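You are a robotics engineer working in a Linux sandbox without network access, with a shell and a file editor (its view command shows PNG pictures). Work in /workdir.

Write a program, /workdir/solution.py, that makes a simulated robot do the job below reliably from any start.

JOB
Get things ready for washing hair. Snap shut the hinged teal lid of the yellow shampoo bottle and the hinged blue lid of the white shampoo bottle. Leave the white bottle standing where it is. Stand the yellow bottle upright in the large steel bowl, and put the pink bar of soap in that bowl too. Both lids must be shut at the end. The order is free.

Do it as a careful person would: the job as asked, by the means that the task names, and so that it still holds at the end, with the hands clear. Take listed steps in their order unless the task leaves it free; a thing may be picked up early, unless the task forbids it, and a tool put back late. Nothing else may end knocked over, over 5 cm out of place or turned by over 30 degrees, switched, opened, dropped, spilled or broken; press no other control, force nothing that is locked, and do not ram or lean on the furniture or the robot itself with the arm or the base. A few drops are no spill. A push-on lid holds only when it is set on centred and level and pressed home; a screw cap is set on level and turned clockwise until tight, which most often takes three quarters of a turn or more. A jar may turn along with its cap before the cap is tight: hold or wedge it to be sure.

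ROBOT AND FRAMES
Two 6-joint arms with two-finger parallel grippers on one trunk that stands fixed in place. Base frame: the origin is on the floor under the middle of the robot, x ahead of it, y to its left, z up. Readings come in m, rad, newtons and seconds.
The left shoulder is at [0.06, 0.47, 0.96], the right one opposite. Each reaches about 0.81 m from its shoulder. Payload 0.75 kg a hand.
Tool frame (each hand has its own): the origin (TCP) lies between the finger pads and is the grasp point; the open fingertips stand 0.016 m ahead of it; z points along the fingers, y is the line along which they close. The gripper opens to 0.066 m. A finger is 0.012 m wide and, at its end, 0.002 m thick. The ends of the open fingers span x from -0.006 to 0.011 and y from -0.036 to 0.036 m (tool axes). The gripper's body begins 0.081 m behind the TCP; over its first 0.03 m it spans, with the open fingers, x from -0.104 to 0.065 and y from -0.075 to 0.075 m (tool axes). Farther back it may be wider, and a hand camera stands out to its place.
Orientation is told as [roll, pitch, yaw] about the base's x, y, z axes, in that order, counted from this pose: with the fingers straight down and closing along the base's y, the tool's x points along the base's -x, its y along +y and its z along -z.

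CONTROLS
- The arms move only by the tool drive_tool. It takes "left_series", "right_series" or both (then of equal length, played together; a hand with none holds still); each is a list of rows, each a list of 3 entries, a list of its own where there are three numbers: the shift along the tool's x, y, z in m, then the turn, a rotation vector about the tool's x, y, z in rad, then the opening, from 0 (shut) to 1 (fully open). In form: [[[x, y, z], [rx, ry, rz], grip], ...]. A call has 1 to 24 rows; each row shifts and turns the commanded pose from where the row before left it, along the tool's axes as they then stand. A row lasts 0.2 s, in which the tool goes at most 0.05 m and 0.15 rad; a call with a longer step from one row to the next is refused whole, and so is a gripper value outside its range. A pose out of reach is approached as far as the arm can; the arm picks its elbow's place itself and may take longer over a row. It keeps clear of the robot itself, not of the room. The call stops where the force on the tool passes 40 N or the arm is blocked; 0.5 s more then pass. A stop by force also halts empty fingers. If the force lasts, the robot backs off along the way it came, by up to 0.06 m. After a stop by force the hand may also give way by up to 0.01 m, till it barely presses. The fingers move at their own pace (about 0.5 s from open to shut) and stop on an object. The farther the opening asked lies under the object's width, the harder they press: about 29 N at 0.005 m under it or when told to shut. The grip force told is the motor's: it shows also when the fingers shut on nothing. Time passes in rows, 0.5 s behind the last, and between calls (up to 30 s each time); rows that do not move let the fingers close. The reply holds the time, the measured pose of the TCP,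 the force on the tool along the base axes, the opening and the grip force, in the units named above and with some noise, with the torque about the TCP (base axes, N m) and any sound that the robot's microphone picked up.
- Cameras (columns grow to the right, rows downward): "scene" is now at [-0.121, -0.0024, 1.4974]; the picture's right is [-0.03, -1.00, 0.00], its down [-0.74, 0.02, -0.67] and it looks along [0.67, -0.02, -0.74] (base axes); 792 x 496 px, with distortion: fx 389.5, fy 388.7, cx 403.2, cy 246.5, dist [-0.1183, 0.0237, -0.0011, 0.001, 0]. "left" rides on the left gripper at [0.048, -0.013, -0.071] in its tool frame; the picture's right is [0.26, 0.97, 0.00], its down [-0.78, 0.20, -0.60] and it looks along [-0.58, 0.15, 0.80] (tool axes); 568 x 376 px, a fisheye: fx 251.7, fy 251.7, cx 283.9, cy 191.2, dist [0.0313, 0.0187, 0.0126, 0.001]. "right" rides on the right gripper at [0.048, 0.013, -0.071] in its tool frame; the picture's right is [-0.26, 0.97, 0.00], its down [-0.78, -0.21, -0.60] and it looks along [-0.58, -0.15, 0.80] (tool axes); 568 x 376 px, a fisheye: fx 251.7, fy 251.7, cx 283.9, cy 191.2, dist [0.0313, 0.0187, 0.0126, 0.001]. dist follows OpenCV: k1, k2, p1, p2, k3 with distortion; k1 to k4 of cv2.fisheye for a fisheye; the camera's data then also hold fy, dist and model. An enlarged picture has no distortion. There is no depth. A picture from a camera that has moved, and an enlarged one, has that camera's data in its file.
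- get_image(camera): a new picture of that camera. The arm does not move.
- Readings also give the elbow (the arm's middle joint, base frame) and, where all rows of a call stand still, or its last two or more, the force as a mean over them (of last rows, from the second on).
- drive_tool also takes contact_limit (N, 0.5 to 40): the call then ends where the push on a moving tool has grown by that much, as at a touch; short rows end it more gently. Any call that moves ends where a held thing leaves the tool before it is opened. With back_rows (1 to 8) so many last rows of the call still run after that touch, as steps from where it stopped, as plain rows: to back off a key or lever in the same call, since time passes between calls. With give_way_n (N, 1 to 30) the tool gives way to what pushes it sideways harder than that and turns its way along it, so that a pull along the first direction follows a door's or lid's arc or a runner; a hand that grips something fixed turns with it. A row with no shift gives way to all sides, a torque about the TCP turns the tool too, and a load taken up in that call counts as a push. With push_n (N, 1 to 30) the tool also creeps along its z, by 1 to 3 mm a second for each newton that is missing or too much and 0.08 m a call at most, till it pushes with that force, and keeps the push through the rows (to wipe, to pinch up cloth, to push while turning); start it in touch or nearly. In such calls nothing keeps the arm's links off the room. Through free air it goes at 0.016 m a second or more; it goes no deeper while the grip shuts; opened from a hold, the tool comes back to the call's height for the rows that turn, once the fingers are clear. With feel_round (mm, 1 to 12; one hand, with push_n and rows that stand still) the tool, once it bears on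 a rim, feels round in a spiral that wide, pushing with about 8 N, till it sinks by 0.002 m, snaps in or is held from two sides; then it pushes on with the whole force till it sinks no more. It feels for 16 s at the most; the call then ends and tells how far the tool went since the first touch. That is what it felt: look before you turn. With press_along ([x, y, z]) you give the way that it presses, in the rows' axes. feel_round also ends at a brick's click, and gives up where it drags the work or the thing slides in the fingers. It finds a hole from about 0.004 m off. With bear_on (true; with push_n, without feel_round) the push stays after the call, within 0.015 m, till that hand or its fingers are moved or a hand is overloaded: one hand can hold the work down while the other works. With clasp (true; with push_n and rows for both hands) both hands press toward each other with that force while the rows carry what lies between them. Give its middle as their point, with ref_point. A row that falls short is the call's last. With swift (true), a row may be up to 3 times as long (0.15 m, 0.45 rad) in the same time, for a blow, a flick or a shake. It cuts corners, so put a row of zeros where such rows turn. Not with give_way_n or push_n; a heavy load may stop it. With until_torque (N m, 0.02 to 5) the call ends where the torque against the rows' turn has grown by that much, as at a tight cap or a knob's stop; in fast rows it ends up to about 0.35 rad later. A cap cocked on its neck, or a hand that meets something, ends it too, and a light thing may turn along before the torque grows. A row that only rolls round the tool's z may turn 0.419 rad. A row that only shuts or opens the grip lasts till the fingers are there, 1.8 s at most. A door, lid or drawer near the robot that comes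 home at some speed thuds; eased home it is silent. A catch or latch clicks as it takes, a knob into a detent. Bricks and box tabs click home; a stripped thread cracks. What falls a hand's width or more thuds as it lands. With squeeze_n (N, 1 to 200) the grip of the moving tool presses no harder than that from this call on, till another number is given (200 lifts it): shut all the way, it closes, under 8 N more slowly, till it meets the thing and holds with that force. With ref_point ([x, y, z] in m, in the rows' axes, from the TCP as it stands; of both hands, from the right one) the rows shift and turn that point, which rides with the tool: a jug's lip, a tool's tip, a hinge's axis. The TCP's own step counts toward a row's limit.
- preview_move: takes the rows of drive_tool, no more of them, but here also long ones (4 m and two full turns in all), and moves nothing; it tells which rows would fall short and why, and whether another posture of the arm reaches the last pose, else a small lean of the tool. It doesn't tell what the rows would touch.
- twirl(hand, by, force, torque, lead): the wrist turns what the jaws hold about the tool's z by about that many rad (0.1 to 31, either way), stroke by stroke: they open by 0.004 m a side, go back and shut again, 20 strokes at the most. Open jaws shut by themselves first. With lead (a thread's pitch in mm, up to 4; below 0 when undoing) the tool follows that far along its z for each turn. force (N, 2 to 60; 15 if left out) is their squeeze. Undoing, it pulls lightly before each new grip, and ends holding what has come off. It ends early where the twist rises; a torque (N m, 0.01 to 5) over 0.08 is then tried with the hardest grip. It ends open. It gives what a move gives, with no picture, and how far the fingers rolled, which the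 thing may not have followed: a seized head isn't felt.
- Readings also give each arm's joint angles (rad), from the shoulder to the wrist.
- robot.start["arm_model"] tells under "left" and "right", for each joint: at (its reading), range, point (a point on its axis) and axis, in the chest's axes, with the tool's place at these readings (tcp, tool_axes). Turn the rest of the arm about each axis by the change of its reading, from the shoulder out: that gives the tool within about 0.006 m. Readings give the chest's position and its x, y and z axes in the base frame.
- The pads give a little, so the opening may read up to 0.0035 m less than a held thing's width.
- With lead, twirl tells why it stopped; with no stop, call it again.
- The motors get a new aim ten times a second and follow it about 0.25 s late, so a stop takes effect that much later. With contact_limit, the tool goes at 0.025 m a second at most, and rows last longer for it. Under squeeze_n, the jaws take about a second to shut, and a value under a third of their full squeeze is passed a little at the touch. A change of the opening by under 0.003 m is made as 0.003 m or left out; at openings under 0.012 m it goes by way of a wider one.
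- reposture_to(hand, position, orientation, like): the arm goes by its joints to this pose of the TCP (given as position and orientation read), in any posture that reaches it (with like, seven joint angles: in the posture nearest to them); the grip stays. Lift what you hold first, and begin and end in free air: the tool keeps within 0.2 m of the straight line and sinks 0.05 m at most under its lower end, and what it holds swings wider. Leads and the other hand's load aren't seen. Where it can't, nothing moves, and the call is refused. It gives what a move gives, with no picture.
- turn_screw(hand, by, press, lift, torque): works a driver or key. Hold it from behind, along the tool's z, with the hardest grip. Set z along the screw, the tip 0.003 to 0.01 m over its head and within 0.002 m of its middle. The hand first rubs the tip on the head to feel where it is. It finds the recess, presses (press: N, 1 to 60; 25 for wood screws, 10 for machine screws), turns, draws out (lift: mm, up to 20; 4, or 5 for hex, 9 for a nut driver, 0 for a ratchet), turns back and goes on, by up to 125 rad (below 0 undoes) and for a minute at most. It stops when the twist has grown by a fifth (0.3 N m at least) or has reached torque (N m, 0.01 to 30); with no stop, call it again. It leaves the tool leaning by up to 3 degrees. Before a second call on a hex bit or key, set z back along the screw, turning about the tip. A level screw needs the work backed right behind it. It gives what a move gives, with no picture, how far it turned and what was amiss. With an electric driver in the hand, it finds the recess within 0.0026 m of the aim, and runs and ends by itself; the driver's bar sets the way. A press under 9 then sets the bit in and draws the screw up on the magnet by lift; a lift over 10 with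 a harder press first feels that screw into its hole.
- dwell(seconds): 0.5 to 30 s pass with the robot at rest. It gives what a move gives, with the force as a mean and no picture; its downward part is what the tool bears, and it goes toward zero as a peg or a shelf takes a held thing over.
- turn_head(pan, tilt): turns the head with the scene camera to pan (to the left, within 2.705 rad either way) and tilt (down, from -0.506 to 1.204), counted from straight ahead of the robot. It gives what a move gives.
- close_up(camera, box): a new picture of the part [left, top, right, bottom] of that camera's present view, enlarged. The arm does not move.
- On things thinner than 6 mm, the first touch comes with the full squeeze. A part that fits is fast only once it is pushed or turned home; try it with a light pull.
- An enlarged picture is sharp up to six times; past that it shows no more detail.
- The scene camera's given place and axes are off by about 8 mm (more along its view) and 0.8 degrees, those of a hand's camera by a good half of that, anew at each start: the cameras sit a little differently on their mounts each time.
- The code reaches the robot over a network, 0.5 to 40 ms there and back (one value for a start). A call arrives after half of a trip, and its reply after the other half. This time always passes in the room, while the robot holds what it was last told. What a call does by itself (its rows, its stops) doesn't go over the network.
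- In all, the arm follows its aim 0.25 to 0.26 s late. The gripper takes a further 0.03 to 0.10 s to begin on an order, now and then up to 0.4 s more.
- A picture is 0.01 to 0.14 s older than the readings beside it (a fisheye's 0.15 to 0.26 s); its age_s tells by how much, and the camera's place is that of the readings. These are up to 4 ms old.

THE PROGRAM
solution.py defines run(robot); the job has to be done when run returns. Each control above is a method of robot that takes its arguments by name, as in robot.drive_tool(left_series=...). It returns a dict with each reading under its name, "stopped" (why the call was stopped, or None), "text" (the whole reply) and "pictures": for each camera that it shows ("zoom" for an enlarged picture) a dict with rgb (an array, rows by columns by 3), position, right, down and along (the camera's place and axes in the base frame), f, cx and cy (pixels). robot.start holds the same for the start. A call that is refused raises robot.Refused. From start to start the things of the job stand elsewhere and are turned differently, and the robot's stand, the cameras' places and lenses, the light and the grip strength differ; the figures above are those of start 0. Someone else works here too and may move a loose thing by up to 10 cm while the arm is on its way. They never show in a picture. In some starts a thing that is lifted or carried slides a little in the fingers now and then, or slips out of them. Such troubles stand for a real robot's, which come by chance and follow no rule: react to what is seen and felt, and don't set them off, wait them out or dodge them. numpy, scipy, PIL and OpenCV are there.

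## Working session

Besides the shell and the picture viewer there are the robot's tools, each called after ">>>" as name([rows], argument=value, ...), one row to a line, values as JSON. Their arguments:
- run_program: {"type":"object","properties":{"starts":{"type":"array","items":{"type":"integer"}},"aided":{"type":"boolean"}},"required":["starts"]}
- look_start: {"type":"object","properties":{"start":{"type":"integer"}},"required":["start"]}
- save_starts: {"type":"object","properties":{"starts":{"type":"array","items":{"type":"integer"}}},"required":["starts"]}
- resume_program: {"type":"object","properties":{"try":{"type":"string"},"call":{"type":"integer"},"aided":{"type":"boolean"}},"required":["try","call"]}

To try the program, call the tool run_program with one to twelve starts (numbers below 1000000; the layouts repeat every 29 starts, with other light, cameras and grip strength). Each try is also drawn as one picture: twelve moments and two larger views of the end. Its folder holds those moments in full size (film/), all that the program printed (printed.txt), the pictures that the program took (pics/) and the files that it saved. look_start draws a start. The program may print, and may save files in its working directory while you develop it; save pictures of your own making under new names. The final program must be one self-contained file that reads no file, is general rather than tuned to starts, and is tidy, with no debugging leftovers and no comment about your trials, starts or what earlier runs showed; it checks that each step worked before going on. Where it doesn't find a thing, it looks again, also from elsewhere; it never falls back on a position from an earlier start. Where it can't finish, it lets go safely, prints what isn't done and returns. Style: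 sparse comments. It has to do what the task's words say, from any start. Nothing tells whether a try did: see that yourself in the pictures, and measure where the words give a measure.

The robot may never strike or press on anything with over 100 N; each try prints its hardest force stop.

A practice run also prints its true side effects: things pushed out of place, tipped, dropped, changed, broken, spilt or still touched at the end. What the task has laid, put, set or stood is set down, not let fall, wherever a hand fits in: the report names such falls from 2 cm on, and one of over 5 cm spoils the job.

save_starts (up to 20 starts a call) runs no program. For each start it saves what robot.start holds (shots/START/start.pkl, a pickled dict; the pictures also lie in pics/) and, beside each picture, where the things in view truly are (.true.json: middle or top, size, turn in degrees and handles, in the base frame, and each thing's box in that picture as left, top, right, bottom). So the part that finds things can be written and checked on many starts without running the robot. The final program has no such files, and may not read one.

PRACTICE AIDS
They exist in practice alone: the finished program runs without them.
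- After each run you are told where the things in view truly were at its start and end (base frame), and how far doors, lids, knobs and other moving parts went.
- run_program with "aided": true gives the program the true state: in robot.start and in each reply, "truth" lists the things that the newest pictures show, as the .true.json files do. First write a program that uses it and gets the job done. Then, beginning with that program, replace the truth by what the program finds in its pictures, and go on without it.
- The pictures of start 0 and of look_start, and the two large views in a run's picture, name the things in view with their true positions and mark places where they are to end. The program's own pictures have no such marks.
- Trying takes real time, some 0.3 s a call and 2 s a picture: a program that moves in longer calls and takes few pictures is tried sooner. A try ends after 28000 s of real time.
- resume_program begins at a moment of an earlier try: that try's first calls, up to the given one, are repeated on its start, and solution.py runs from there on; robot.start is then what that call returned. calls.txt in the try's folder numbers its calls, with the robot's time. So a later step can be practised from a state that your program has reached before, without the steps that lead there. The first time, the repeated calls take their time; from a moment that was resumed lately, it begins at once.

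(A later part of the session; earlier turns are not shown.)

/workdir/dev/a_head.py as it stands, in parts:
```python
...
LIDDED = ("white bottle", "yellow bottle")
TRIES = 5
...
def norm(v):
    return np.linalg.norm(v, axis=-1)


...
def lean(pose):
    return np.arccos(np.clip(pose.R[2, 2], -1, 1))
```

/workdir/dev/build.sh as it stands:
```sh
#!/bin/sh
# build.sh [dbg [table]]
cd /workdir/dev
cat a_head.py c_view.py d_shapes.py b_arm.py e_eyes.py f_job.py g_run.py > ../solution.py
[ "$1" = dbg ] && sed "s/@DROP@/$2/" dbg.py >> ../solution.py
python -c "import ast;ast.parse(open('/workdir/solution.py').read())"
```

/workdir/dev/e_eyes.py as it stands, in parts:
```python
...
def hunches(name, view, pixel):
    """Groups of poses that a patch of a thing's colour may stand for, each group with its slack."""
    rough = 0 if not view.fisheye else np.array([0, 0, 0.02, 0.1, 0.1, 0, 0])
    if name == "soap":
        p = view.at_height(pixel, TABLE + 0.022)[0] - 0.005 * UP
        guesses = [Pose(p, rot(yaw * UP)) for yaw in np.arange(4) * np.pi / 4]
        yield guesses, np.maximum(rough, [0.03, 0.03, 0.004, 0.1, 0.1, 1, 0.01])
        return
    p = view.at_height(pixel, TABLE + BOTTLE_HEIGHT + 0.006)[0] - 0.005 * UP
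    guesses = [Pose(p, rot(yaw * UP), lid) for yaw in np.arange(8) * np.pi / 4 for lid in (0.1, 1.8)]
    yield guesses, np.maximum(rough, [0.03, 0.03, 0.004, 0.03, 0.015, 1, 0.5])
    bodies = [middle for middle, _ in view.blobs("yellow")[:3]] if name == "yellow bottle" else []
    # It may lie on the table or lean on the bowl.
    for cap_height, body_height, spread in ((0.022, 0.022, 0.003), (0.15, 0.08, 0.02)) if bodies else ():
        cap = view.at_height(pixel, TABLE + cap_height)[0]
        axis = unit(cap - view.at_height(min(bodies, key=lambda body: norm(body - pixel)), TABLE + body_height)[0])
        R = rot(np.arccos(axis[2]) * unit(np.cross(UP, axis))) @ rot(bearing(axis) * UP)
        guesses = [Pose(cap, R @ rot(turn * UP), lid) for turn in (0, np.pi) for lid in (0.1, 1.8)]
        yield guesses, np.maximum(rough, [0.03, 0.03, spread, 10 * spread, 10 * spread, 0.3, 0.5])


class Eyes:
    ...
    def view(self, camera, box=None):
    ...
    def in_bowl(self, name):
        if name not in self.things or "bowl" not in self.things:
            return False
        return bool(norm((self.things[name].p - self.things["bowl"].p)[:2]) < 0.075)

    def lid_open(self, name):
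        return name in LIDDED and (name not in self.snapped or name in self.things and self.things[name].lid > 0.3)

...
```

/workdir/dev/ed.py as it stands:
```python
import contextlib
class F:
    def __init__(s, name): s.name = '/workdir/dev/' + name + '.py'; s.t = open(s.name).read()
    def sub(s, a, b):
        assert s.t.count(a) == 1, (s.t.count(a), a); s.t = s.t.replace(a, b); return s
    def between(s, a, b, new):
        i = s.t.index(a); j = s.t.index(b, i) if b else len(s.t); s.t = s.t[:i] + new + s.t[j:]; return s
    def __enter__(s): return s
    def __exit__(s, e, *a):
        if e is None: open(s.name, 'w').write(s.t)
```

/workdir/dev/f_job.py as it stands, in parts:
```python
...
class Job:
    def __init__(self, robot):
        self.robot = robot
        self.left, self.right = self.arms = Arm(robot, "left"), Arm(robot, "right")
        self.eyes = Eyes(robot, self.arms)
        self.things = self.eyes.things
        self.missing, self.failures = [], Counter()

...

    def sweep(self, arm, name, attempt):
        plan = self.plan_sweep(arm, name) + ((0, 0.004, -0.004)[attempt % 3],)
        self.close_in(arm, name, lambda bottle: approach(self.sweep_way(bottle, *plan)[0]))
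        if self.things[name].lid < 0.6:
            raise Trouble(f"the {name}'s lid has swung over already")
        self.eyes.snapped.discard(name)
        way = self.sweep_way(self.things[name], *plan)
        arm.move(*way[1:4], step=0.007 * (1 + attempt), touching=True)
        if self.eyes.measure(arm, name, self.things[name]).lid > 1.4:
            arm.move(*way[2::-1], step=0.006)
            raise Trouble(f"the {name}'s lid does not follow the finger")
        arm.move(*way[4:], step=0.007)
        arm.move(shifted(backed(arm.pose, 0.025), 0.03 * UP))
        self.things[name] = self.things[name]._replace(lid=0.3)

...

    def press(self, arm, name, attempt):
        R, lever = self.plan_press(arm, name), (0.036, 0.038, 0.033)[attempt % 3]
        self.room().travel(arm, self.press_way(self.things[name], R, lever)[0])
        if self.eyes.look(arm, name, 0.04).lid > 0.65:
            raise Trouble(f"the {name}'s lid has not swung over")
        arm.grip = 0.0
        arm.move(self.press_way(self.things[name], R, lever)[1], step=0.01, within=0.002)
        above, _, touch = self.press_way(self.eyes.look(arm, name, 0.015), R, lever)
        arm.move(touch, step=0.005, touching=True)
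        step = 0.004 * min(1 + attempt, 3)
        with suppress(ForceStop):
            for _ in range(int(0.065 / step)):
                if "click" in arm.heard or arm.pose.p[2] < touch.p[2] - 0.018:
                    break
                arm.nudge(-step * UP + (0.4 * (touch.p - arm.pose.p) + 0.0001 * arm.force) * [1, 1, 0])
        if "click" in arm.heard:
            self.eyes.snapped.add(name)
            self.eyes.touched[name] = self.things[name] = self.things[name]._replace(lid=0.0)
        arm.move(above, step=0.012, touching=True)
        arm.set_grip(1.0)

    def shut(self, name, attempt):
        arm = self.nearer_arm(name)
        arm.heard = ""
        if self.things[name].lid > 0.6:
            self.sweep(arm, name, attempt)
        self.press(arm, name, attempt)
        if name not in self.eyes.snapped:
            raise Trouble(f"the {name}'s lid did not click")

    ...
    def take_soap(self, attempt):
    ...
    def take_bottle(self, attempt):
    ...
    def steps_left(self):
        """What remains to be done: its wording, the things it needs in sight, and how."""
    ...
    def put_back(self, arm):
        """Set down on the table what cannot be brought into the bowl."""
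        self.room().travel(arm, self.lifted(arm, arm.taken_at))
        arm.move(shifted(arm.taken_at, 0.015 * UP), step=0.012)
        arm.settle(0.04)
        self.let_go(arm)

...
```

```bash
cd /workdir/dev; sed -n 301,600p f_job.py; cat g_run.py; cat dbg.py; cat t_right.py offline.py show.sh
```

```text
                options.append((cost + 0.3 * abs(azimuth - 1.4) + 5 * abs(x - self.things["bowl"].p[0]) - 40 * gap,
                                (give, choice)))
        return min(options, key=lambda option: option[0], default=(np.inf, None))

    def hand_over(self, giver, taker, give, grasp):
        self.room().travel(giver, give)
        self.check_hold(giver)
        self.things["soap"] = compose(giver.pose, giver.held)
        self.close_in(taker, "soap", lambda soap: approach(compose(soap, grasp)))
        self.grasp(taker, "soap")
        taker.taken_at = Pose(np.array([0.38, 0.42 * taker.sign, TABLE + 0.025]), aim(0, 0.4))
        giver.set_grip(1.0)
        giver.holds = None
        giver.move(backed(giver.pose, 0.08), step=0.015)
        self.park(giver)
        self.check_hold(taker)

    def lay_way(self, arm):
        goal = cheapest([self.plan_lay(arm, arm.held)], "lay the soap into the bowl")
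        top = self.things["bowl"].p[2] + 0.03 - put(SOAP, compose(goal, arm.held))[:, 2].min()
        return [arm.reachable(shifted(goal, rise * UP)) for rise in (top, 0.6 * top, 0.025, 0)]

    def lay_soap(self, arm):
        self.room().travel(arm, self.lay_way(arm)[0])
        self.check_hold(arm)
        self.eyes.check_bowl()
        way = self.lay_way(arm)
        arm.move(*way[:3], step=0.02)
        arm.move(way[3], step=0.007, touching=True)
        self.release(arm)
        arm.move(way[2], step=0.015)
        slack = (0.02, 0.02, 0.004, 0.15, 0.15, 0.4, 0.01)
        with suppress(Trouble):
            self.things["soap"] = self.eyes.measure(arm, "soap", self.things["soap"], slack)
        arm.move(way[1], way[0], step=0.02)

    def deliver_soap(self, arm):
        other = self.other(arm)
        if self.plan_takeover(other)[0] + HANDOVER_COST < self.plan_lay(arm, arm.held)[0]:
            cost, meeting = self.plan_meeting(arm, other)
            if cost < np.inf:
                self.hand_over(arm, other, *meeting)
                arm = other
        self.lay_soap(arm)

    def take_soap(self, attempt):
        arm = self.nearer_arm("soap")
        grasp, steep = self.plan_soap(arm)
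        self.close_in(arm, "soap", lambda soap: approach(compose(level(soap), grasp), steep))
        self.grasp(arm, "soap")
        arm.move(approach(arm.pose, steep)[0], step=0.015)
        self.check_hold(arm)
        self.raise_load(arm)
        self.deliver_soap(arm)

    # The yellow bottle

    def stand_way(self, arm, held, swing, side):
        """Poses that lower the bottle beside the soap and shove that aside; and how far it is shoved."""
        bowl = self.things["bowl"]
        R = rot((arm.azimuth(bowl.p) + swing - bearing(held.R[2])) * UP)
        away, entry = side * R[:, 0], 0.0
        if self.eyes.in_bowl("soap"):
            soap = self.things["soap"]
            away = side * heading(bearing(soap.R[:, 0]) + np.pi / 2)
            entry = max(0.0, (soap.p - bowl.p) @ away + 0.036 + (BODY @ R.T @ away).max())
        final, way = min(entry, 0.021), []
        for offset in np.linspace(entry, final, 3):
            bottle = Pose(bowl.p + offset * away, R)
            way.append(compose(shifted(bottle, rise_needed(put(BODY, bottle), bowl, 0.005) * UP), inverse(held)))
        top = bowl.p[2] + 0.02 + BOTTLE_HEIGHT - compose(way[0], held).p[2]
        above = [arm.reachable(shifted(way[0], part * top * UP), LOADED_REACH) for part in (1, 0.6, 0.25)]
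        return above + way, entry - final

    def plan_stand(self, arm, held, room, before):
        options = []
        for swing, side in product(np.radians([0, -12, 12]), (-1, 1)):
            way, shove = self.stand_way(arm, held, swing, side)
            strain = max(0, max(map(arm.stretch, way[3:])) - 0.535)
            drawn_in = norm((way[0].p - way[3].p)[:2])
            cost = room.cost(arm, before + way, 0.008) + 40 * shove + 10 * drawn_in + 15 * strain + 3 * abs(swing)
            options.append((cost, (swing, side)))
        return min(options, key=lambda option: option[0])

    def lifted(self, arm, hand):
        return arm.reachable(shifted(hand, (RIM + 0.02 - TABLE) * UP), LOADED_REACH)

    def plan_bottle(self, arm):
        """The grasp of the cap that lets the bottle end broadside to the soap."""
        bottle, room, options = level(self.things["yellow bottle"]), self.room("yellow bottle"), []
        for swing, tilt in product(np.radians(np.arange(-90, 91, 15)), np.radians([56, 63, 70, 77])):
            hand = hand_at(bottle.p - 0.006 * UP, aim(arm.azimuth(bottle.p) + swing, tilt))
            grasp, before = compose(inverse(bottle), hand), approach(hand) + [self.lifted(arm, hand)]
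            if room.cost(arm, before, 0.012) < np.inf:
                options.append((self.plan_stand(arm, inverse(grasp), room, before)[0] + 0.15 * swing ** 2, grasp))
        return cheapest(options, "take the yellow bottle")

    def take_bottle(self, attempt):
        arm = self.nearer_arm("yellow bottle")
        grasp = self.plan_bottle(arm)
        self.close_in(arm, "yellow bottle", lambda bottle: approach(compose(level(bottle), grasp)))
        # The cap's known height shows how far this arm hangs under its readings.
        arm.sag = 0.4 * (self.things["yellow bottle"].p[2] - TABLE - BOTTLE_HEIGHT)
        self.grasp(arm, "yellow bottle")
        arm.move(shifted(arm.taken_at, 0.02 * UP), step=0.008)
        self.check_hold(arm)
        if inverse(arm.held).p[2] > 0.002:
            arm.settle(0.03)
            self.let_go(arm)
            raise Trouble("the yellow bottle slid down in the fingers")
        arm.move(self.lifted(arm, arm.taken_at), step=0.015)
        self.stand_bottle(arm)

    def stand_bottle(self, arm):
        room = self.room()
        plan = cheapest([self.plan_stand(arm, arm.held, room, [])], "stand the yellow bottle in the bowl")
        top = self.stand_way(arm, arm.held, *plan)[0][0]
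        if abs(arm.q[3]) < 2 and room.cost(arm, [arm.reachable(arm.pose), top], 0.008) < 4:
            arm.move(top, step=0.02)
        else:
            room.travel(arm, top)
        self.check_hold(arm)
        self.eyes.check_bowl()
        self.eyes.measure_load(arm, arm.sag)
        way = self.stand_way(arm, arm.held, *plan)[0]
        arm.move(*way[:3], step=0.015)
        arm.move(way[3], step=0.008)
        with suppress(ForceStop):
            arm.move(*way[4:], step=0.005, touching=True)
        bears = arm.settle(0.03)
        miss = arm.pose.p - way[-1].p + 0.005 * UP
        if 0.011 < miss[2] < 0.02:
            arm.sag += 0.7 * miss[2]
        if not bears or norm(miss[:2]) > 0.015 or miss[2] > 0.011:
            raise Trouble("the yellow bottle does not come down freely on the floor of the bowl")
        self.let_go(arm)

    @staticmethod
    def righting(bottle, part):
        """The fallen bottle, swung that part of the way up about its foot."""
        axis = bottle.R[:, 2]
        across = unit(np.cross(axis, UP))
        foot = bottle.p - 0.192 * axis + 0.02 * np.cross(axis, across)
        return compose(Pose(foot, rot(part * lean(bottle) * across)), shifted(bottle, -foot))

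    def righting_way(self, arm, bottle, first, last, roll):
        """The hand's poses for that swing; the cap pivots between the fingers where the hand cannot follow."""
        way = [hand_at(put(-0.004 * UP, self.righting(bottle, part)),
                       aim(bearing(bottle.R[:, 2]), first + part * (last - first), roll))
               for part in np.linspace(0, 1, 7)]
        return way[:1] + [arm.reachable(pose, LOADED_REACH) for pose in way[1:]]

    def plan_righting(self):
        bottle, room, options = self.things["yellow bottle"], self.room("yellow bottle"), []
        tilts = np.radians(np.arange(-60, 61, 20))
        for arm, first, last, roll in product(self.arms, tilts, tilts, (0, np.pi)):
            pivot = lean(bottle) + first - last
            if 0 < lean(bottle) + first < 1.7 and -0.2 < pivot < 1.7:
                way = self.righting_way(arm, bottle, first, last, roll)
                dragged = norm(way[-1].p - self.righting(bottle, 1).p)
                cost = room.cost(arm, approach(way[0]) + way[1:], 0.006) + 0.4 * abs(pivot) + 10 * dragged
                options.append((cost, (arm, first, last, roll)))
        return cheapest(options, "stand the yellow bottle up")

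    def right_bottle(self):
        arm, *plan = self.plan_righting()
        self.close_in(arm, "yellow bottle", lambda bottle: approach(self.righting_way(arm, bottle, *plan)[0]))
        bottle = self.things["yellow bottle"]
        way = self.righting_way(arm, bottle, *plan)
        self.grasp(arm, "yellow bottle")
        arm.taken_at = way[-1]
        arm.held = compose(inverse(way[-1]), self.righting(bottle, 1)._replace(p=put(PAD, way[-1]) + 0.004 * UP))
        arm.move(*way[1:], arm.reachable(shifted(way[-1], 0.02 * UP), LOADED_REACH), step=0.012)
        for _ in range(2):
            self.check_hold(arm, 0.3)
            self.eyes.measure_load(arm, 0)
            bottle = compose(arm.pose, arm.held)
            arm.move(arm.reachable(compose(level(bottle), inverse(arm.held))), step=0.01)
        if norm((bottle.p - self.things["bowl"].p)[:2]) > 0.13:
            arm.settle(0.05)
            self.let_go(arm)

    # The whole job

    def withdraw(self, arm):
        """Bring a hand into free air after a step has ended or broken off."""
        if arm.holds and arm.opening < 0.025:
            arm.holds = None
        if arm.holds:
            return self.raise_load(arm)
        if arm.grip < 1:
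            arm.set_grip(1.0)
        room = self.room()
        if room.clearance(arm, [arm.q]) < 0.02:
            goals = [arm.reachable(approach(arm.pose, steep)[0]) for steep in (0, 0.5, 1)]
            tracks = [arm.straight([goal], arm.q, 0.012) for goal in goals]
            arm.follow(max(tracks, key=lambda track: sum(room.clearance(arm, [q]) for q in track)))
        self.park(arm)

    def search(self):
        """Look for what is missing with the head turned, then with the hands."""
        for pan in (0.35, -0.35):
            if self.missing:
                self.robot.turn_head(pan=pan, tilt=0.9)
                self.missing = self.eyes.survey(self.missing)
                self.robot.turn_head(pan=0, tilt=0.8)
        for arm in self.arms:
            for x, y, azimuth, tilt in ((0.3, 0.3, 0.0, 0.0), (0.47, 0.33, -1.1, 0.2)):
                if self.missing and not any(other.holds for other in self.arms):
                    lookout = Pose(np.array([x, y * arm.sign, 1.15]), aim(azimuth * arm.sign, tilt))
                    self.room().travel(arm, arm.reachable(lookout, LOADED_REACH))
                    self.missing = self.eyes.survey(self.missing, arm.side)
            if not arm.holds:
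                self.park(arm)

    def take_stock(self):
        for arm in self.arms:
            self.withdraw(arm)
        loads = [arm.holds for arm in self.arms if arm.holds]
        missing = self.eyes.survey([name for name in ("bowl", *LIDDED, "soap") if name not in loads])
        self.missing = [name for name in missing if name == "bowl" or not loads]
        self.search()

    def steps_left(self):
        """What remains to be done: its wording, the things it needs in sight, and how."""
        steps = [(f"bring the {arm.holds} into the bowl", ["bowl"],
                  lambda attempt, arm=arm: (self.deliver_soap if arm.holds == "soap" else self.stand_bottle)(arm))
                 for arm in self.arms if arm.holds]
        if steps:
            return steps
        steps = [(f"snap the {name}'s lid shut", [name], partial(self.shut, name))
                 for name in LIDDED if self.eyes.lid_open(name)]
        if "soap" in self.missing or not self.eyes.in_bowl("soap"):
            steps.append(("put the soap in the bowl", ["soap", "bowl"], self.take_soap))
        name = "yellow bottle"
        if name in self.things and lean(self.things[name]) > 0.35:
            steps.insert(0, ("stand the fallen yellow bottle up", [name, "bowl"], lambda attempt: self.right_bottle()))
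        if name in self.missing or not self.eyes.in_bowl(name) or lean(self.things[name]) > 0.12:
            steps.append(("stand the yellow bottle in the bowl", [name, "bowl"], self.take_bottle))
        return steps

    def put_back(self, arm):
        """Set down on the table what cannot be brought into the bowl."""
        self.room().travel(arm, self.lifted(arm, arm.taken_at))
        arm.move(shifted(arm.taken_at, 0.015 * UP), step=0.012)
        arm.settle(0.04)
        self.let_go(arm)

    def work(self):
        """Take the next step; tells whether there was one that may still succeed."""
        self.take_stock()
        for what, needs, step in self.steps_left():
            if self.failures[what] < TRIES and not set(needs) & set(self.missing):
                self.failures[what] += 1
                step(self.failures[what] - 1)
                return True
        loaded = [arm for arm in self.arms if arm.holds]
        for arm in loaded:
            self.put_back(arm)
        return bool(loaded)


def run(robot):
    job = Job(robot)
    robot.turn_head(pan=0, tilt=0.8)
    for _ in range(6 * TRIES):
        try:
            if not job.work():
                break
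        except (Trouble, robot.Refused) as trouble:
            print("Trouble:", trouble)
    left = [what for what, _, _ in job.steps_left()]
    print("Not done: " + "; ".join(left) if left else "Done.")
import sys, pickle, time, traceback
np.set_printoptions(precision=3, suppress=True, linewidth=220)
TRUTH = {}
NAMES = {'soap': 'bar of soap', 'yellow bottle': 'junior shampoo bottle', 'white bottle': 'shampoo bottle', 'bowl': 'steel mixing bowl'}
LOG = open('log.txt', 'w', buffering=1) if __name__ != '__main__' else sys.stdout
def log(*a): print(*a, file=LOG)
def note(rep):
    t = rep.get('truth')
    if isinstance(t, dict): t = t.get('things', t)
    if t is not None:
        TRUTH.clear(); TRUTH.update({x['name']: x for x in t})
    return rep
def tstate():
    out = []
    for k, n in NAMES.items():
        t = TRUTH.get(n); l = TRUTH.get(n + ' flip lid')
        if t: out.append((k, f"{k[0]}{t['centre']} y{t['yaw']:.0f} t{t['tilt']}"))
        if l: out.append((k + 'l', f"{k[0]}lid {l['now']}"))
    new = [v for k, v in out if SHOWN.get(k) != v]; SHOWN.update(out)
    return ' '.join(new)
SHOWN = {}
class Spy:
    def __init__(self, robot): self.r = robot; self.start = note(robot.start); self.Refused = robot.Refused; self.last = robot.start; self.n = 0
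    def __getattr__(self, k):
        f = getattr(self.r, k)
        def g(*a, **kw):
            rep = note(f(*a, **kw)); self.n += 1
            if 'left_force' in rep: self.last = rep
            if rep.get('stopped') or rep.get('heard'): log(f'  !! call {self.n}', rep.get('stopped'), rep.get('heard'), self.last['left_force'], self.last['right_force'])
            if k == 'drive_tool' and ('short' in rep['text'] or 'reach' in rep['text']): log('  ?? call', self.n, ' '.join(l for l in rep['text'].split(chr(10)) if 'short' in l or 'reach' in l)[:500], np.round(rep['left_joint angles'], 2), np.round(rep['right_joint angles'], 2))
            return rep
        return g
_follow = Arm.follow
def follow(self, track, *a, **k):
    _follow(self, track, *a, **k); g = self.tool(track[-1]); r = self.robot.last
    log(f"  #{self.robot.n} {self.side[0]} t={r['t']} to", g.p, 'err', np.round((self.pose.p - g.p) * 1e3, 1), f"{np.degrees(norm(rotvec(self.pose.R @ g.R.T))):.1f}d F", np.round(r[self.side + '_force']), 'q', np.round(self.q[2:], 2), 'dq %.2f' % np.abs(self.q - track[-1]).max(), 'op', self.opening, tstate())
    tau(self)
def tau(self):
    r = self.robot.last; tool, axes, points = self.chain(self.q)
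    J = np.vstack([np.cross(axes, tool.p - points).T, axes.T]); t = J.T @ np.r_[r[self.side + '_force'], r[self.side + '_torque']]
    print(self.robot.n, self.sign, int(bool(self.holds)), *self.q.round(4), *self.lead.round(2), *t.round(3), *r[self.side + '_force'], file=TAU)
TAU = open('tau.txt', 'w', buffering=1)
Arm.follow = follow
_set_grip = Arm.set_grip
def set_grip(self, g):
    _set_grip(self, g); log(f'  #{self.robot.n} grip', g, self.opening, self.robot.last[self.side + '_grip_force'], tstate())
Arm.set_grip = set_grip
_nudge = Arm.nudge
def nudge(self, by):
    _nudge(self, by); log(f'  #{self.robot.n} nudge', self.pose.p * 1e3, np.round(self.robot.last[self.side + '_force']), tstate())
Arm.nudge = nudge
def true_pose(name):
    t = TRUTH.get(NAMES[name]); l = TRUTH.get(NAMES[name] + ' flip lid')
    if l:
        ax = unit(l['axis']); u = unit(np.cross(UP, ax)); return np.array(l['pivot']) + .021 * u - .001 * UP, bearing(u), l['now']
    if t and name == 'soap': return np.array(t['centre']), np.radians(t['yaw']), 0
    if t and name != 'bowl': return np.array(t['centre']) + .098 * UP, np.radians(t['yaw'] - 90), None
_fit = fit; COUNT = [0]
def fit(view, name, guesses, slack, *a):
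    t0 = time.time(); pose, q = _fit(view, name, guesses, slack, *a); COUNT[0] += 1; tp = true_pose(name)
    if pose is None: log(f'  fit{COUNT[0]} {name}: nothing')
    else: log(f'  fit{COUNT[0]} {name} q={q:.2f} p', pose.p, f'yaw {np.degrees(bearing(pose.R[:, 0])):.0f} up', np.round(np.degrees(pose.R[:2, 2]), 1), f'lid {np.degrees(pose.lid):.0f} moved', np.round((pose.p - guesses[0].p) * 1e3, 1), *(('| err', np.round((pose.p - tp[0]) * 1e3, 1), f'{np.degrees(wrap(bearing(pose.R[:, 0]) - tp[1], np.pi)):.1f}d lid', tp[2]) if tp else ()), f'{time.time() - t0:.1f}s')
    ims = []
    for view in [view]:
        im = (np.clip(view.rgb, 0, 1) ** .7 * 255).astype(np.uint8)[:, :, ::-1].copy(); P = pose or guesses[0]
        for c in COLOURS_OF[name]:
            for part in parts(c, P): cv2.polylines(im, [cv2.convexHull((np.clip(view.project(part), -3e3, 3e3) * 16).astype(np.int32))], True, (0, 0, 255), 1, cv2.LINE_AA, 4)
            pts = np.vstack(parts(c, P)); r = view.outline(c, pts.mean(0), .6 * norm(pts - pts.mean(0)).max() + slack[0])
            for u in view.project(view.position + r): cv2.circle(im, tuple(np.round(u).astype(int)), 1, (0, 255, 0), -1)
        ims.append(cv2.resize(im, (568, 376)))
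    cv2.imwrite(f'fit{COUNT[0]:02d}.jpg', np.vstack(ims))
    return pose, q
def traced(cls, *names):
    for n in names:
        def wrap_(f, n=n):
            def g(self, *a, **k):
                t0 = time.time(); log(f'> {n}', *[x for x in a if isinstance(x, (str, int, float))])
                try: r = f(self, *a, **k)
                except Trouble as e: log(f'< {n} TROUBLE {e}'); raise
                if n.startswith(('plan', 'find_bowl')): log(f'< {n} {time.time() - t0:.1f}s', ' '.join(str(r).replace('array', '').replace('np.float64', '').split())[:260])
                return r
            return g
        setattr(cls, n, wrap_(getattr(cls, n)))
traced(Job, *[n for n, f in vars(Job).items() if callable(f) and not isinstance(f, staticmethod) and n not in ('__init__', 'room', 'nearer_arm', 'park', 'close_in', 'in_bowl', 'undone', 'other', 'plan_lay', 'plan_takeover', 'check_hold', 'plan_stand', 'stand_way', 'lay_way', 'lifted', 'withdraw', 'steps_left', 'work', 'search', 'raise_load', 'let_go', 'righting_way')])
_align = View.align; SCORE = [0]
def align(self, *a, **k):
    r = _align(self, *a, **k); SCORE[0] = r[1]; return r
View.align = align
_survey = Eyes.survey
def survey(self, names, *a):
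    r = _survey(self, names, *a); b = TRUTH.get(NAMES['bowl'])
    log('  survey: missing', r, 'score %.2f' % SCORE[0], 'shift', self.scene_shift, *(('bowl err', np.round((self.things['bowl'].p - b['centre'])[:2] * 1e3)) if b and 'bowl' in self.things else ()), tstate()); return r
Eyes.survey = survey
DROP = "@DROP@"
_stand = Job.stand_bottle; DONE = []
def stand_bottle(self, arm):
    if DROP == 'table' and not DONE:
        DONE.append(1); rng = np.random.default_rng(int(abs(self.robot.start['left_force'][0]) * 1e3 + abs(arm.q[0]) * 1e5))
        b = compose(arm.pose, arm.held); t = Pose(b.p - .1 * UP, rot(rng.choice([-1, 1]) * .3 * b.R[:, 1]) @ b.R)
        arm.move(arm.reachable(compose(t, inverse(arm.held))), step=.015); arm.set_grip(1.0); arm.holds = None; self.robot.dwell(seconds=2); log('DROPPED', tstate()); raise Trouble('dropped on purpose')
    _stand(self, arm)
Job.stand_bottle = stand_bottle
_run = run
def run(robot):
    try: _run(Spy(robot))
    except Exception as e: log(traceback.format_exc()); print('CRASH', repr(e))
exec(open('/workdir/dev/offline.py').read())
from multiprocessing import Pool
def one(s):
    out = []
    for side in (1, -1):
        job = make(s); b = job.things['yellow bottle']._replace(lid=0); job.things.pop('soap')
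        foot = put([side * .02, 0, -.192], b); f = compose(Pose(foot, rot(side * np.pi / 2 * b.R[:, 1])), shifted(b, -foot)); job.things['yellow bottle'] = f
        if norm((f.p - job.things['bowl'].p)[:2]) < .15: out.append('bowl'); continue
        t0 = time.time()
        try: arm, a, c, r = job.plan_righting(); out.append('%s%.0f,%.0f,%.0f' % (arm.side[0], *np.degrees([a, c, r])))
        except Trouble: out.append('NONE(%.2f,%.2f)' % tuple(f.p[:2]))
    return '%d %s' % (s, ' '.join(out))
print(' | '.join(Pool(4).map(one, range(29))))
import sys, pickle, time, types
sys.path.insert(0, '/workdir/dev')
for f in ('a_head', 'c_view', 'd_shapes', 'b_arm', 'e_eyes', 'f_job'): exec(open(f'/workdir/dev/{f}.py').read())
from lay import layout
np.set_printoptions(precision=3, suppress=True, linewidth=220)
def make(s):
    st = pickle.load(open(f'/workdir/shots/{s}/start.pkl', 'rb')); st['pictures'] = {}
    job = Job(types.SimpleNamespace(start=st)); T = layout(s)
    Yb, S = T['junior shampoo bottle'], T['bar of soap']
    job.things.update({'bowl': Pose(np.r_[T['steel mixing bowl']['centre'][:2], RIM], np.eye(3)),
        'white bottle': Pose(np.array(T['shampoo bottle flip lid']['pivot']) + [.021, 0, -.001], np.eye(3), 1.75),
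        'yellow bottle': Pose(np.r_[Yb['centre'][:2], 1.045], rot(np.radians(Yb['yaw'] - 90) * UP), 1.92),
        'soap': Pose(np.array(S['centre']), rot(np.radians(S['yaw']) * UP))})
    return job
import json, glob
def load(path):
    path = path.replace('.png', ''); d = json.load(open(path + '.json')); d['rgb'] = cv2.imread(path + '.png')[:, :, ::-1]; return d
#!/bin/sh
# show.sh run pattern count
awk "/$2/{f=1} f" /workdir/runs/$1/log.txt | sed 's/err \[[^]]*\] [0-9.]*d F/F/; s/dq.*op/op/; s/  */ /g; s/\[ /[/g' | cut -c1-${4:-170} | head -$3
```

```bash
cd /workdir/dev; cat > /tmp/e.py <<'EOF'
from ed import F
with F('f_job') as f:
    f.sub("self.missing, self.failures = [], Counter()", "self.missing, self.tries, self.attempt = [], Counter(), 0")
    f.sub("def sweep(self, arm, name, attempt):", "def sweep(self, arm, name):")
    f.sub("((0, 0.004, -0.004)[attempt % 3],)", "((0, 0.004, -0.004)[self.attempt % 3],)")
    f.sub("step=0.007 * (1 + attempt)", "step=0.007 * (1 + self.attempt)")
    f.sub("def press(self, arm, name, attempt):", "def press(self, arm, name):")
    f.sub("(0.036, 0.038, 0.033)[attempt % 3]", "(0.036, 0.038, 0.033)[self.attempt % 3]")
    f.sub("min(1 + attempt, 3)", "min(1 + self.attempt, 3)")
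    f.sub("def shut(self, name, attempt):", "def shut(self, name):")
    f.sub("self.sweep(arm, name, attempt)", "self.sweep(arm, name)")
    f.sub("self.press(arm, name, attempt)", "self.press(arm, name)")
    f.sub("def take_soap(self, attempt):", "def take_soap(self):")
    f.sub("def take_bottle(self, attempt):", "def take_bottle(self):")
    f.sub("tilts = np.radians(np.arange(-60, 61, 20))", "tilts = np.radians(np.arange(-60, 61, 15))")
    f.sub("if 0 < lean(bottle) + first < 1.7 and", "if 0 < lean(bottle) + first < 2.2 and")
    f.between("    def steps_left(self):", "    def put_back(", '''    def steps_left(self):
        """What remains to be done: its wording, the things it needs in sight, and how."""
        for arm in self.arms:
            if arm.holds:
                step = self.deliver_soap if arm.holds == "soap" else self.stand_bottle
                return [(f"bring the {arm.holds} into the bowl", ["bowl"], partial(step, arm))]
        steps = [(f"snap the {name}'s lid shut", [name], partial(self.shut, name))
                 for name in LIDDED if self.eyes.lid_open(name)]
        if "soap" in self.missing or not self.eyes.in_bowl("soap"):
            steps.append(("put the soap in the bowl", ["soap", "bowl"], self.take_soap))
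        name = "yellow bottle"
        if name in self.missing or not self.eyes.in_bowl(name) or lean(self.things[name]) > 0.12:
            steps.append(("stand the yellow bottle in the bowl", [name, "bowl"], self.take_bottle))
        return steps

''')
    f.sub('''            if self.failures[what] < TRIES and not set(needs) & set(self.missing):
                self.failures[what] += 1
                step(self.failures[what] - 1)
                return True
''', '''            if self.tries[what] < TRIES and not set(needs) & set(self.missing):
                self.attempt = self.tries[what]
                self.tries[what] += 1
                if "yellow bottle" in needs and lean(self.things["yellow bottle"]) > 0.35:
                    step = self.right_bottle
                step()
                return True
''')
    f.sub('''        if norm((bottle.p - self.things["bowl"].p)[:2]) > 0.13:
''', '''        if "bowl" not in self.things or norm((bottle.p - self.things["bowl"].p)[:2]) > 0.13:
''')
with F('e_eyes') as f:
    f.sub("rough = 0 if not view.fisheye else np.array([0, 0, 0.02, 0.1, 0.1, 0, 0])", "least = view.fisheye * np.array([0, 0, 0.02, 0.1, 0.1, 0, 0])")
    f.t = f.t.replace("np.maximum(rough,", "np.maximum(least,")
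EOF
PYTHONPATH=. python /tmp/e.py; time python t_right.py
```

```text
0 l30,45,0 l-15,0,180 | 1 NONE(0.76,0.16) l-30,-30,180 | 2 l-15,-15,180 NONE(0.73,0.30) | 3 NONE(0.82,0.37) l-15,-15,180 | 4 bowl NONE(0.70,0.41) | 5 l-45,-45,180 NONE(0.70,0.17) | 6 NONE(0.44,0.13) l30,60,180 | 7 NONE(0.62,0.13) l-30,0,180 | 8 NONE(0.79,0.16) l-30,-30,180 | 9 NONE(0.80,0.45) l-45,-45,180 | 10 NONE(0.75,0.28) l-30,-30,180 | 11 l30,60,0 l0,15,0 | 12 l-15,0,180 l30,45,180 | 13 NONE(0.78,0.34) l-15,-15,180 | 14 NONE(0.70,0.22) l-15,0,180 | 15 NONE(0.74,0.32) bowl | 16 NONE(0.75,0.23) l-15,-15,180 | 17 NONE(0.77,0.31) NONE(0.38,0.14) | 18 bowl l-45,-45,180 | 19 l30,45,180 l-30,0,180 | 20 l-15,15,180 l15,45,0 | 21 bowl l-45,-45,180 | 22 NONE(0.72,0.41) l-45,-45,180 | 23 l-15,0,180 NONE(0.71,0.16) | 24 l30,60,0 l0,60,180 | 25 NONE(0.54,0.11) NONE(0.75,0.48) | 26 l30,60,0 l-30,15,180 | 27 NONE(0.78,0.42) l30,30,180 | 28 NONE(0.81,0.22) l-30,-30,180
real	0m17.329s
user	0m33.534s
sys	0m0.139s
```

```bash
cd /workdir/dev; ./build.sh dbg table
```

```text
(no output)
```

>>> run_program(starts=[0,12,19,20], aided=true)

```text
start 0: the program ran to its end; ended at 272 s after 212 calls; force stops 0; side effects: none; picture: runs/026_start0/film.png
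truly, at the start (base frame, m): shampoo bottle flip lid middle [0.552, -0.24, 1.066], turned to 100.0 degrees (shut 0.0, open 150.0); junior shampoo bottle flip lid middle [0.493, 0.345, 1.064], turned to 110.0 degrees (shut 0.0, open 150.0); junior shampoo bottle middle [0.516, 0.323, 0.947], turned 46.0 degrees; steel mixing bowl middle [0.521, -0.005, 0.912], turned 83.0 degrees; bar of soap middle [0.481, 0.228, 0.865], turned -165.0 degrees; shampoo bottle middle [0.58, -0.24, 0.947], turned 90.0 degrees
truly, at the end (base frame, m): shampoo bottle flip lid middle [0.58, -0.24, 1.05], turned to -0.0 degrees (shut 0.0, open 150.0); junior shampoo bottle flip lid middle [0.505, -0.021, 1.054], turned to -0.0 degrees (shut 0.0, open 150.0); junior shampoo bottle middle [0.506, -0.021, 0.951], turned -41.0 degrees; steel mixing bowl middle [0.521, -0.005, 0.912], turned 83.0 degrees; bar of soap middle [0.543, 0.014, 0.869], turned 132.0 degrees
truly, parts that move: shampoo bottle flip lid turns from 0 (shut) to 150 (open) degrees: 100 at the start, -0 to 100 on the way, -0 at the end; junior shampoo bottle flip lid turns from 0 (shut) to 150 (open) degrees: 110 at the start, -0 to 110 on the way, -0 at the end; right table drawer slides from 0 (shut) to 320 (open) mm: 0 at the start, 0 to 0 on the way, 0 at the end; left bulb wall of the blue bottle slides from 0 (shut) to 4 (open) mm: -0 at the start, -0 to -0 on the way, -0 at the end; left table drawer slides from 0 (shut) to 320 (open) mm: 0 at the start, 0 to 0 on the way, 0 at the end; left bulb wall of the serum bottle slides from 0 (shut) to 4 (open) mm: -0 at the start, -0 to -0 on the way, -0 at the end; right bulb wall of the blue bottle slides from 0 (shut) to 4 (open) mm: -0 at the start, -0 to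 -0 on the way, -0 at the end; right bulb wall of the serum bottle slides from 0 (shut) to 4 (open) mm: -0 at the start, -0 to -0 on the way, -0 at the end
Trouble: dropped on purpose
Trouble: the left hand does not see the yellow bottle
Trouble: the left hand does not see the yellow bottle
Done.

start 12: the program ran to its end; ended at 252 s after 189 calls; force stops 0; side effects: none; picture: runs/026_start12/film.png
truly, at the start (base frame, m): shampoo bottle flip lid middle [0.502, -0.24, 1.066], turned to 100.0 degrees (shut 0.0, open 150.0); junior shampoo bottle flip lid middle [0.55, 0.326, 1.064], turned to 110.0 degrees (shut 0.0, open 150.0); junior shampoo bottle middle [0.519, 0.324, 0.947], turned -87.0 degrees; steel mixing bowl middle [0.456, -0.056, 0.912], turned 180.0 degrees; bar of soap middle [0.525, 0.178, 0.865], turned 102.0 degrees; shampoo bottle middle [0.53, -0.24, 0.947], turned 90.0 degrees
truly, at the end (base frame, m): shampoo bottle flip lid middle [0.531, -0.24, 1.05], turned to -0.0 degrees (shut 0.0, open 150.0); junior shampoo bottle flip lid middle [0.472, -0.042, 1.054], turned to -0.0 degrees (shut 0.0, open 150.0); junior shampoo bottle middle [0.472, -0.042, 0.951], turned -61.0 degrees; steel mixing bowl middle [0.456, -0.056, 0.912], turned 180.0 degrees; bar of soap middle [0.43, -0.069, 0.869], turned 116.0 degrees
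truly, parts that move: shampoo bottle flip lid turns from 0 (shut) to 150 (open) degrees: 100 at the start, -0 to 100 on the way, -0 at the end; junior shampoo bottle flip lid turns from 0 (shut) to 150 (open) degrees: 110 at the start, -0 to 110 on the way, -0 at the end; right table drawer slides from 0 (shut) to 320 (open) mm: 0 at the start, 0 to 0 on the way, 0 at the end; left bulb wall of the blue bottle slides from 0 (shut) to 4 (open) mm: -0 at the start, -0 to -0 on the way, -0 at the end; right bulb wall of the blue bottle slides from 0 (shut) to 4 (open) mm: -0 at the start, -0 to -0 on the way, -0 at the end; left table drawer slides from 0 (shut) to 320 (open) mm: 0 at the start, 0 to 0 on the way, 0 at the end; left bulb wall of the serum bottle slides from 0 (shut) to 4 (open) mm: -0 at the start, -0 to -0 on the way, -0 at the end
Trouble: the left arm did not get there: stopped in row 4 (left hand): the held thing left the tool; the commanded pose is now the measured one
Trouble: dropped on purpose
Done.

start 19: the program ran to its end; ended at 175 s after 148 calls; force stops 0; side effects: shampoo tipped; shampoo was dropped, not set down; junior shampoo bottle was let fall 13 cm into its place; picture: runs/026_start19/film.png
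truly, at the start (base frame, m): shampoo bottle flip lid middle [0.552, -0.19, 1.066], turned to 100.0 degrees (shut 0.0, open 150.0); junior shampoo bottle flip lid middle [0.501, 0.271, 1.064], turned to 110.0 degrees (shut 0.0, open 150.0); junior shampoo bottle middle [0.529, 0.285, 0.947], turned 116.0 degrees; steel mixing bowl middle [0.536, 0.058, 0.912], turned -177.0 degrees; bar of soap middle [0.433, 0.309, 0.865], turned 114.0 degrees
truly, at the end (base frame, m): shampoo bottle flip lid middle [0.58, -0.19, 1.05], turned to -0.0 degrees (shut 0.0, open 150.0); junior shampoo bottle flip lid middle [0.41, 0.202, 0.872], turned to 0.0 degrees (shut 0.0, open 150.0); junior shampoo bottle middle [0.492, 0.262, 0.872], turned 126.0 degrees; steel mixing bowl middle [0.536, 0.058, 0.912], turned -177.0 degrees; bar of soap middle [0.527, 0.058, 0.869], turned 136.0 degrees
truly, parts that move: shampoo bottle flip lid turns from 0 (shut) to 150 (open) degrees: 100 at the start, -0 to 100 on the way, -0 at the end; junior shampoo bottle flip lid turns from 0 (shut) to 150 (open) degrees: 110 at the start, -0 to 110 on the way, 0 at the end; right table drawer slides from 0 (shut) to 320 (open) mm: 0 at the start, 0 to 0 on the way, 0 at the end; right bulb wall of the blue bottle slides from 0 (shut) to 4 (open) mm: -0 at the start, -0 to -0 on the way, -0 at the end; left bulb wall of the blue bottle slides from 0 (shut) to 4 (open) mm: -0 at the start, -0 to -0 on the way, -0 at the end; left table drawer slides from 0 (shut) to 320 (open) mm: 0 at the start, 0 to 0 on the way, 0 at the end
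Trouble: the left hand does not see the soap
Trouble: dropped on purpose
Trouble: there is no safe way to stand the yellow bottle up
Trouble: there is no safe way to stand the yellow bottle up
Trouble: there is no safe way to stand the yellow bottle up
Trouble: there is no safe way to stand the yellow bottle up
Not done: stand the yellow bottle in the bowl

start 20: the program ran to its end; ended at 253 s after 206 calls; force stops 0; side effects: none; picture: runs/026_start20/film.png
truly, at the start (base frame, m): shampoo bottle flip lid middle [0.402, -0.34, 1.066], turned to 100.0 degrees (shut 0.0, open 150.0); junior shampoo bottle flip lid middle [0.433, 0.262, 1.064], turned to 110.0 degrees (shut 0.0, open 150.0); junior shampoo bottle middle [0.402, 0.265, 0.947], turned -95.0 degrees; steel mixing bowl middle [0.357, -0.122, 0.912], turned -86.0 degrees; bar of soap middle [0.334, 0.144, 0.865], turned -100.0 degrees; shampoo bottle middle [0.43, -0.34, 0.947], turned 90.0 degrees; left bulb wall of the serum bottle middle [0.591, 0.612, 0.948], slid to -0.0 (shut 0.0, open 0.004); right bulb wall of the serum bottle middle [0.589, 0.617, 0.948], slid to -0.0 (shut 0.0, open 0.004); funnel middle [0.614, -0.154, 0.963], turned -100.0 degrees; bottle cap middle [0.625, 0.34, 0.94], turned -72.0 degrees; dropper middle [0.59, 0.615, 0.898], turned -70.0 degrees; bottle cap middle [0.645, 0.515, 0.925], turned -65.0 degrees; hair oil bottle middle [0.59, 0.615, 0.889], turned -70.0 degrees
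truly, at the end (base frame, m): shampoo bottle flip lid middle [0.43, -0.34, 1.05], turned to -0.0 degrees (shut 0.0, open 150.0); junior shampoo bottle flip lid middle [0.377, -0.111, 1.054], turned to -0.0 degrees (shut 0.0, open 150.0); junior shampoo bottle middle [0.377, -0.111, 0.951], turned -153.0 degrees; steel mixing bowl middle [0.357, -0.122, 0.912], turned -86.0 degrees; bar of soap middle [0.317, -0.141, 0.875], turned -65.0 degrees; shampoo bottle middle [0.43, -0.34, 0.947], turned 90.0 degrees; left bulb wall of the serum bottle middle [0.591, 0.612, 0.948], slid to -0.0 (shut 0.0, open 0.004)
truly, parts that move: shampoo bottle flip lid turns from 0 (shut) to 150 (open) degrees: 100 at the start, 0 to 100 on the way, -0 at the end; junior shampoo bottle flip lid turns from 0 (shut) to 150 (open) degrees: 110 at the start, -0 to 110 on the way, -0 at the end; left bulb wall of the serum bottle slides from 0 (shut) to 4 (open) mm: -0 at the start, -0 to -0 on the way, -0 at the end; right bulb wall of the serum bottle slides from 0 (shut) to 4 (open) mm: -0 at the start, -0 to -0 on the way, -0 at the end; right table drawer slides from 0 (shut) to 320 (open) mm: 0 at the start, 0 to 0 on the way, 0 at the end; right bulb wall of the blue bottle slides from 0 (shut) to 4 (open) mm: -0 at the start, -0 to -0 on the way, -0 at the end; left bulb wall of the blue bottle slides from 0 (shut) to 4 (open) mm: -0 at the start, -0 to -0 on the way, -0 at the end; left table drawer slides from 0 (shut) to 320 (open) mm: 0 at the start, 0 to 0 on the way, 0 at the end
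Trouble: dropped on purpose
Trouble: the left hand does not see the yellow bottle
Trouble: there is no safe way to stand the yellow bottle in the bowl
Trouble: the yellow bottle does not come down freely on the floor of the bowl
Trouble: the yellow bottle does not come down freely on the floor of the bowl
Trouble: the yellow bottle does not come down freely on the floor of the bowl
Done.
```

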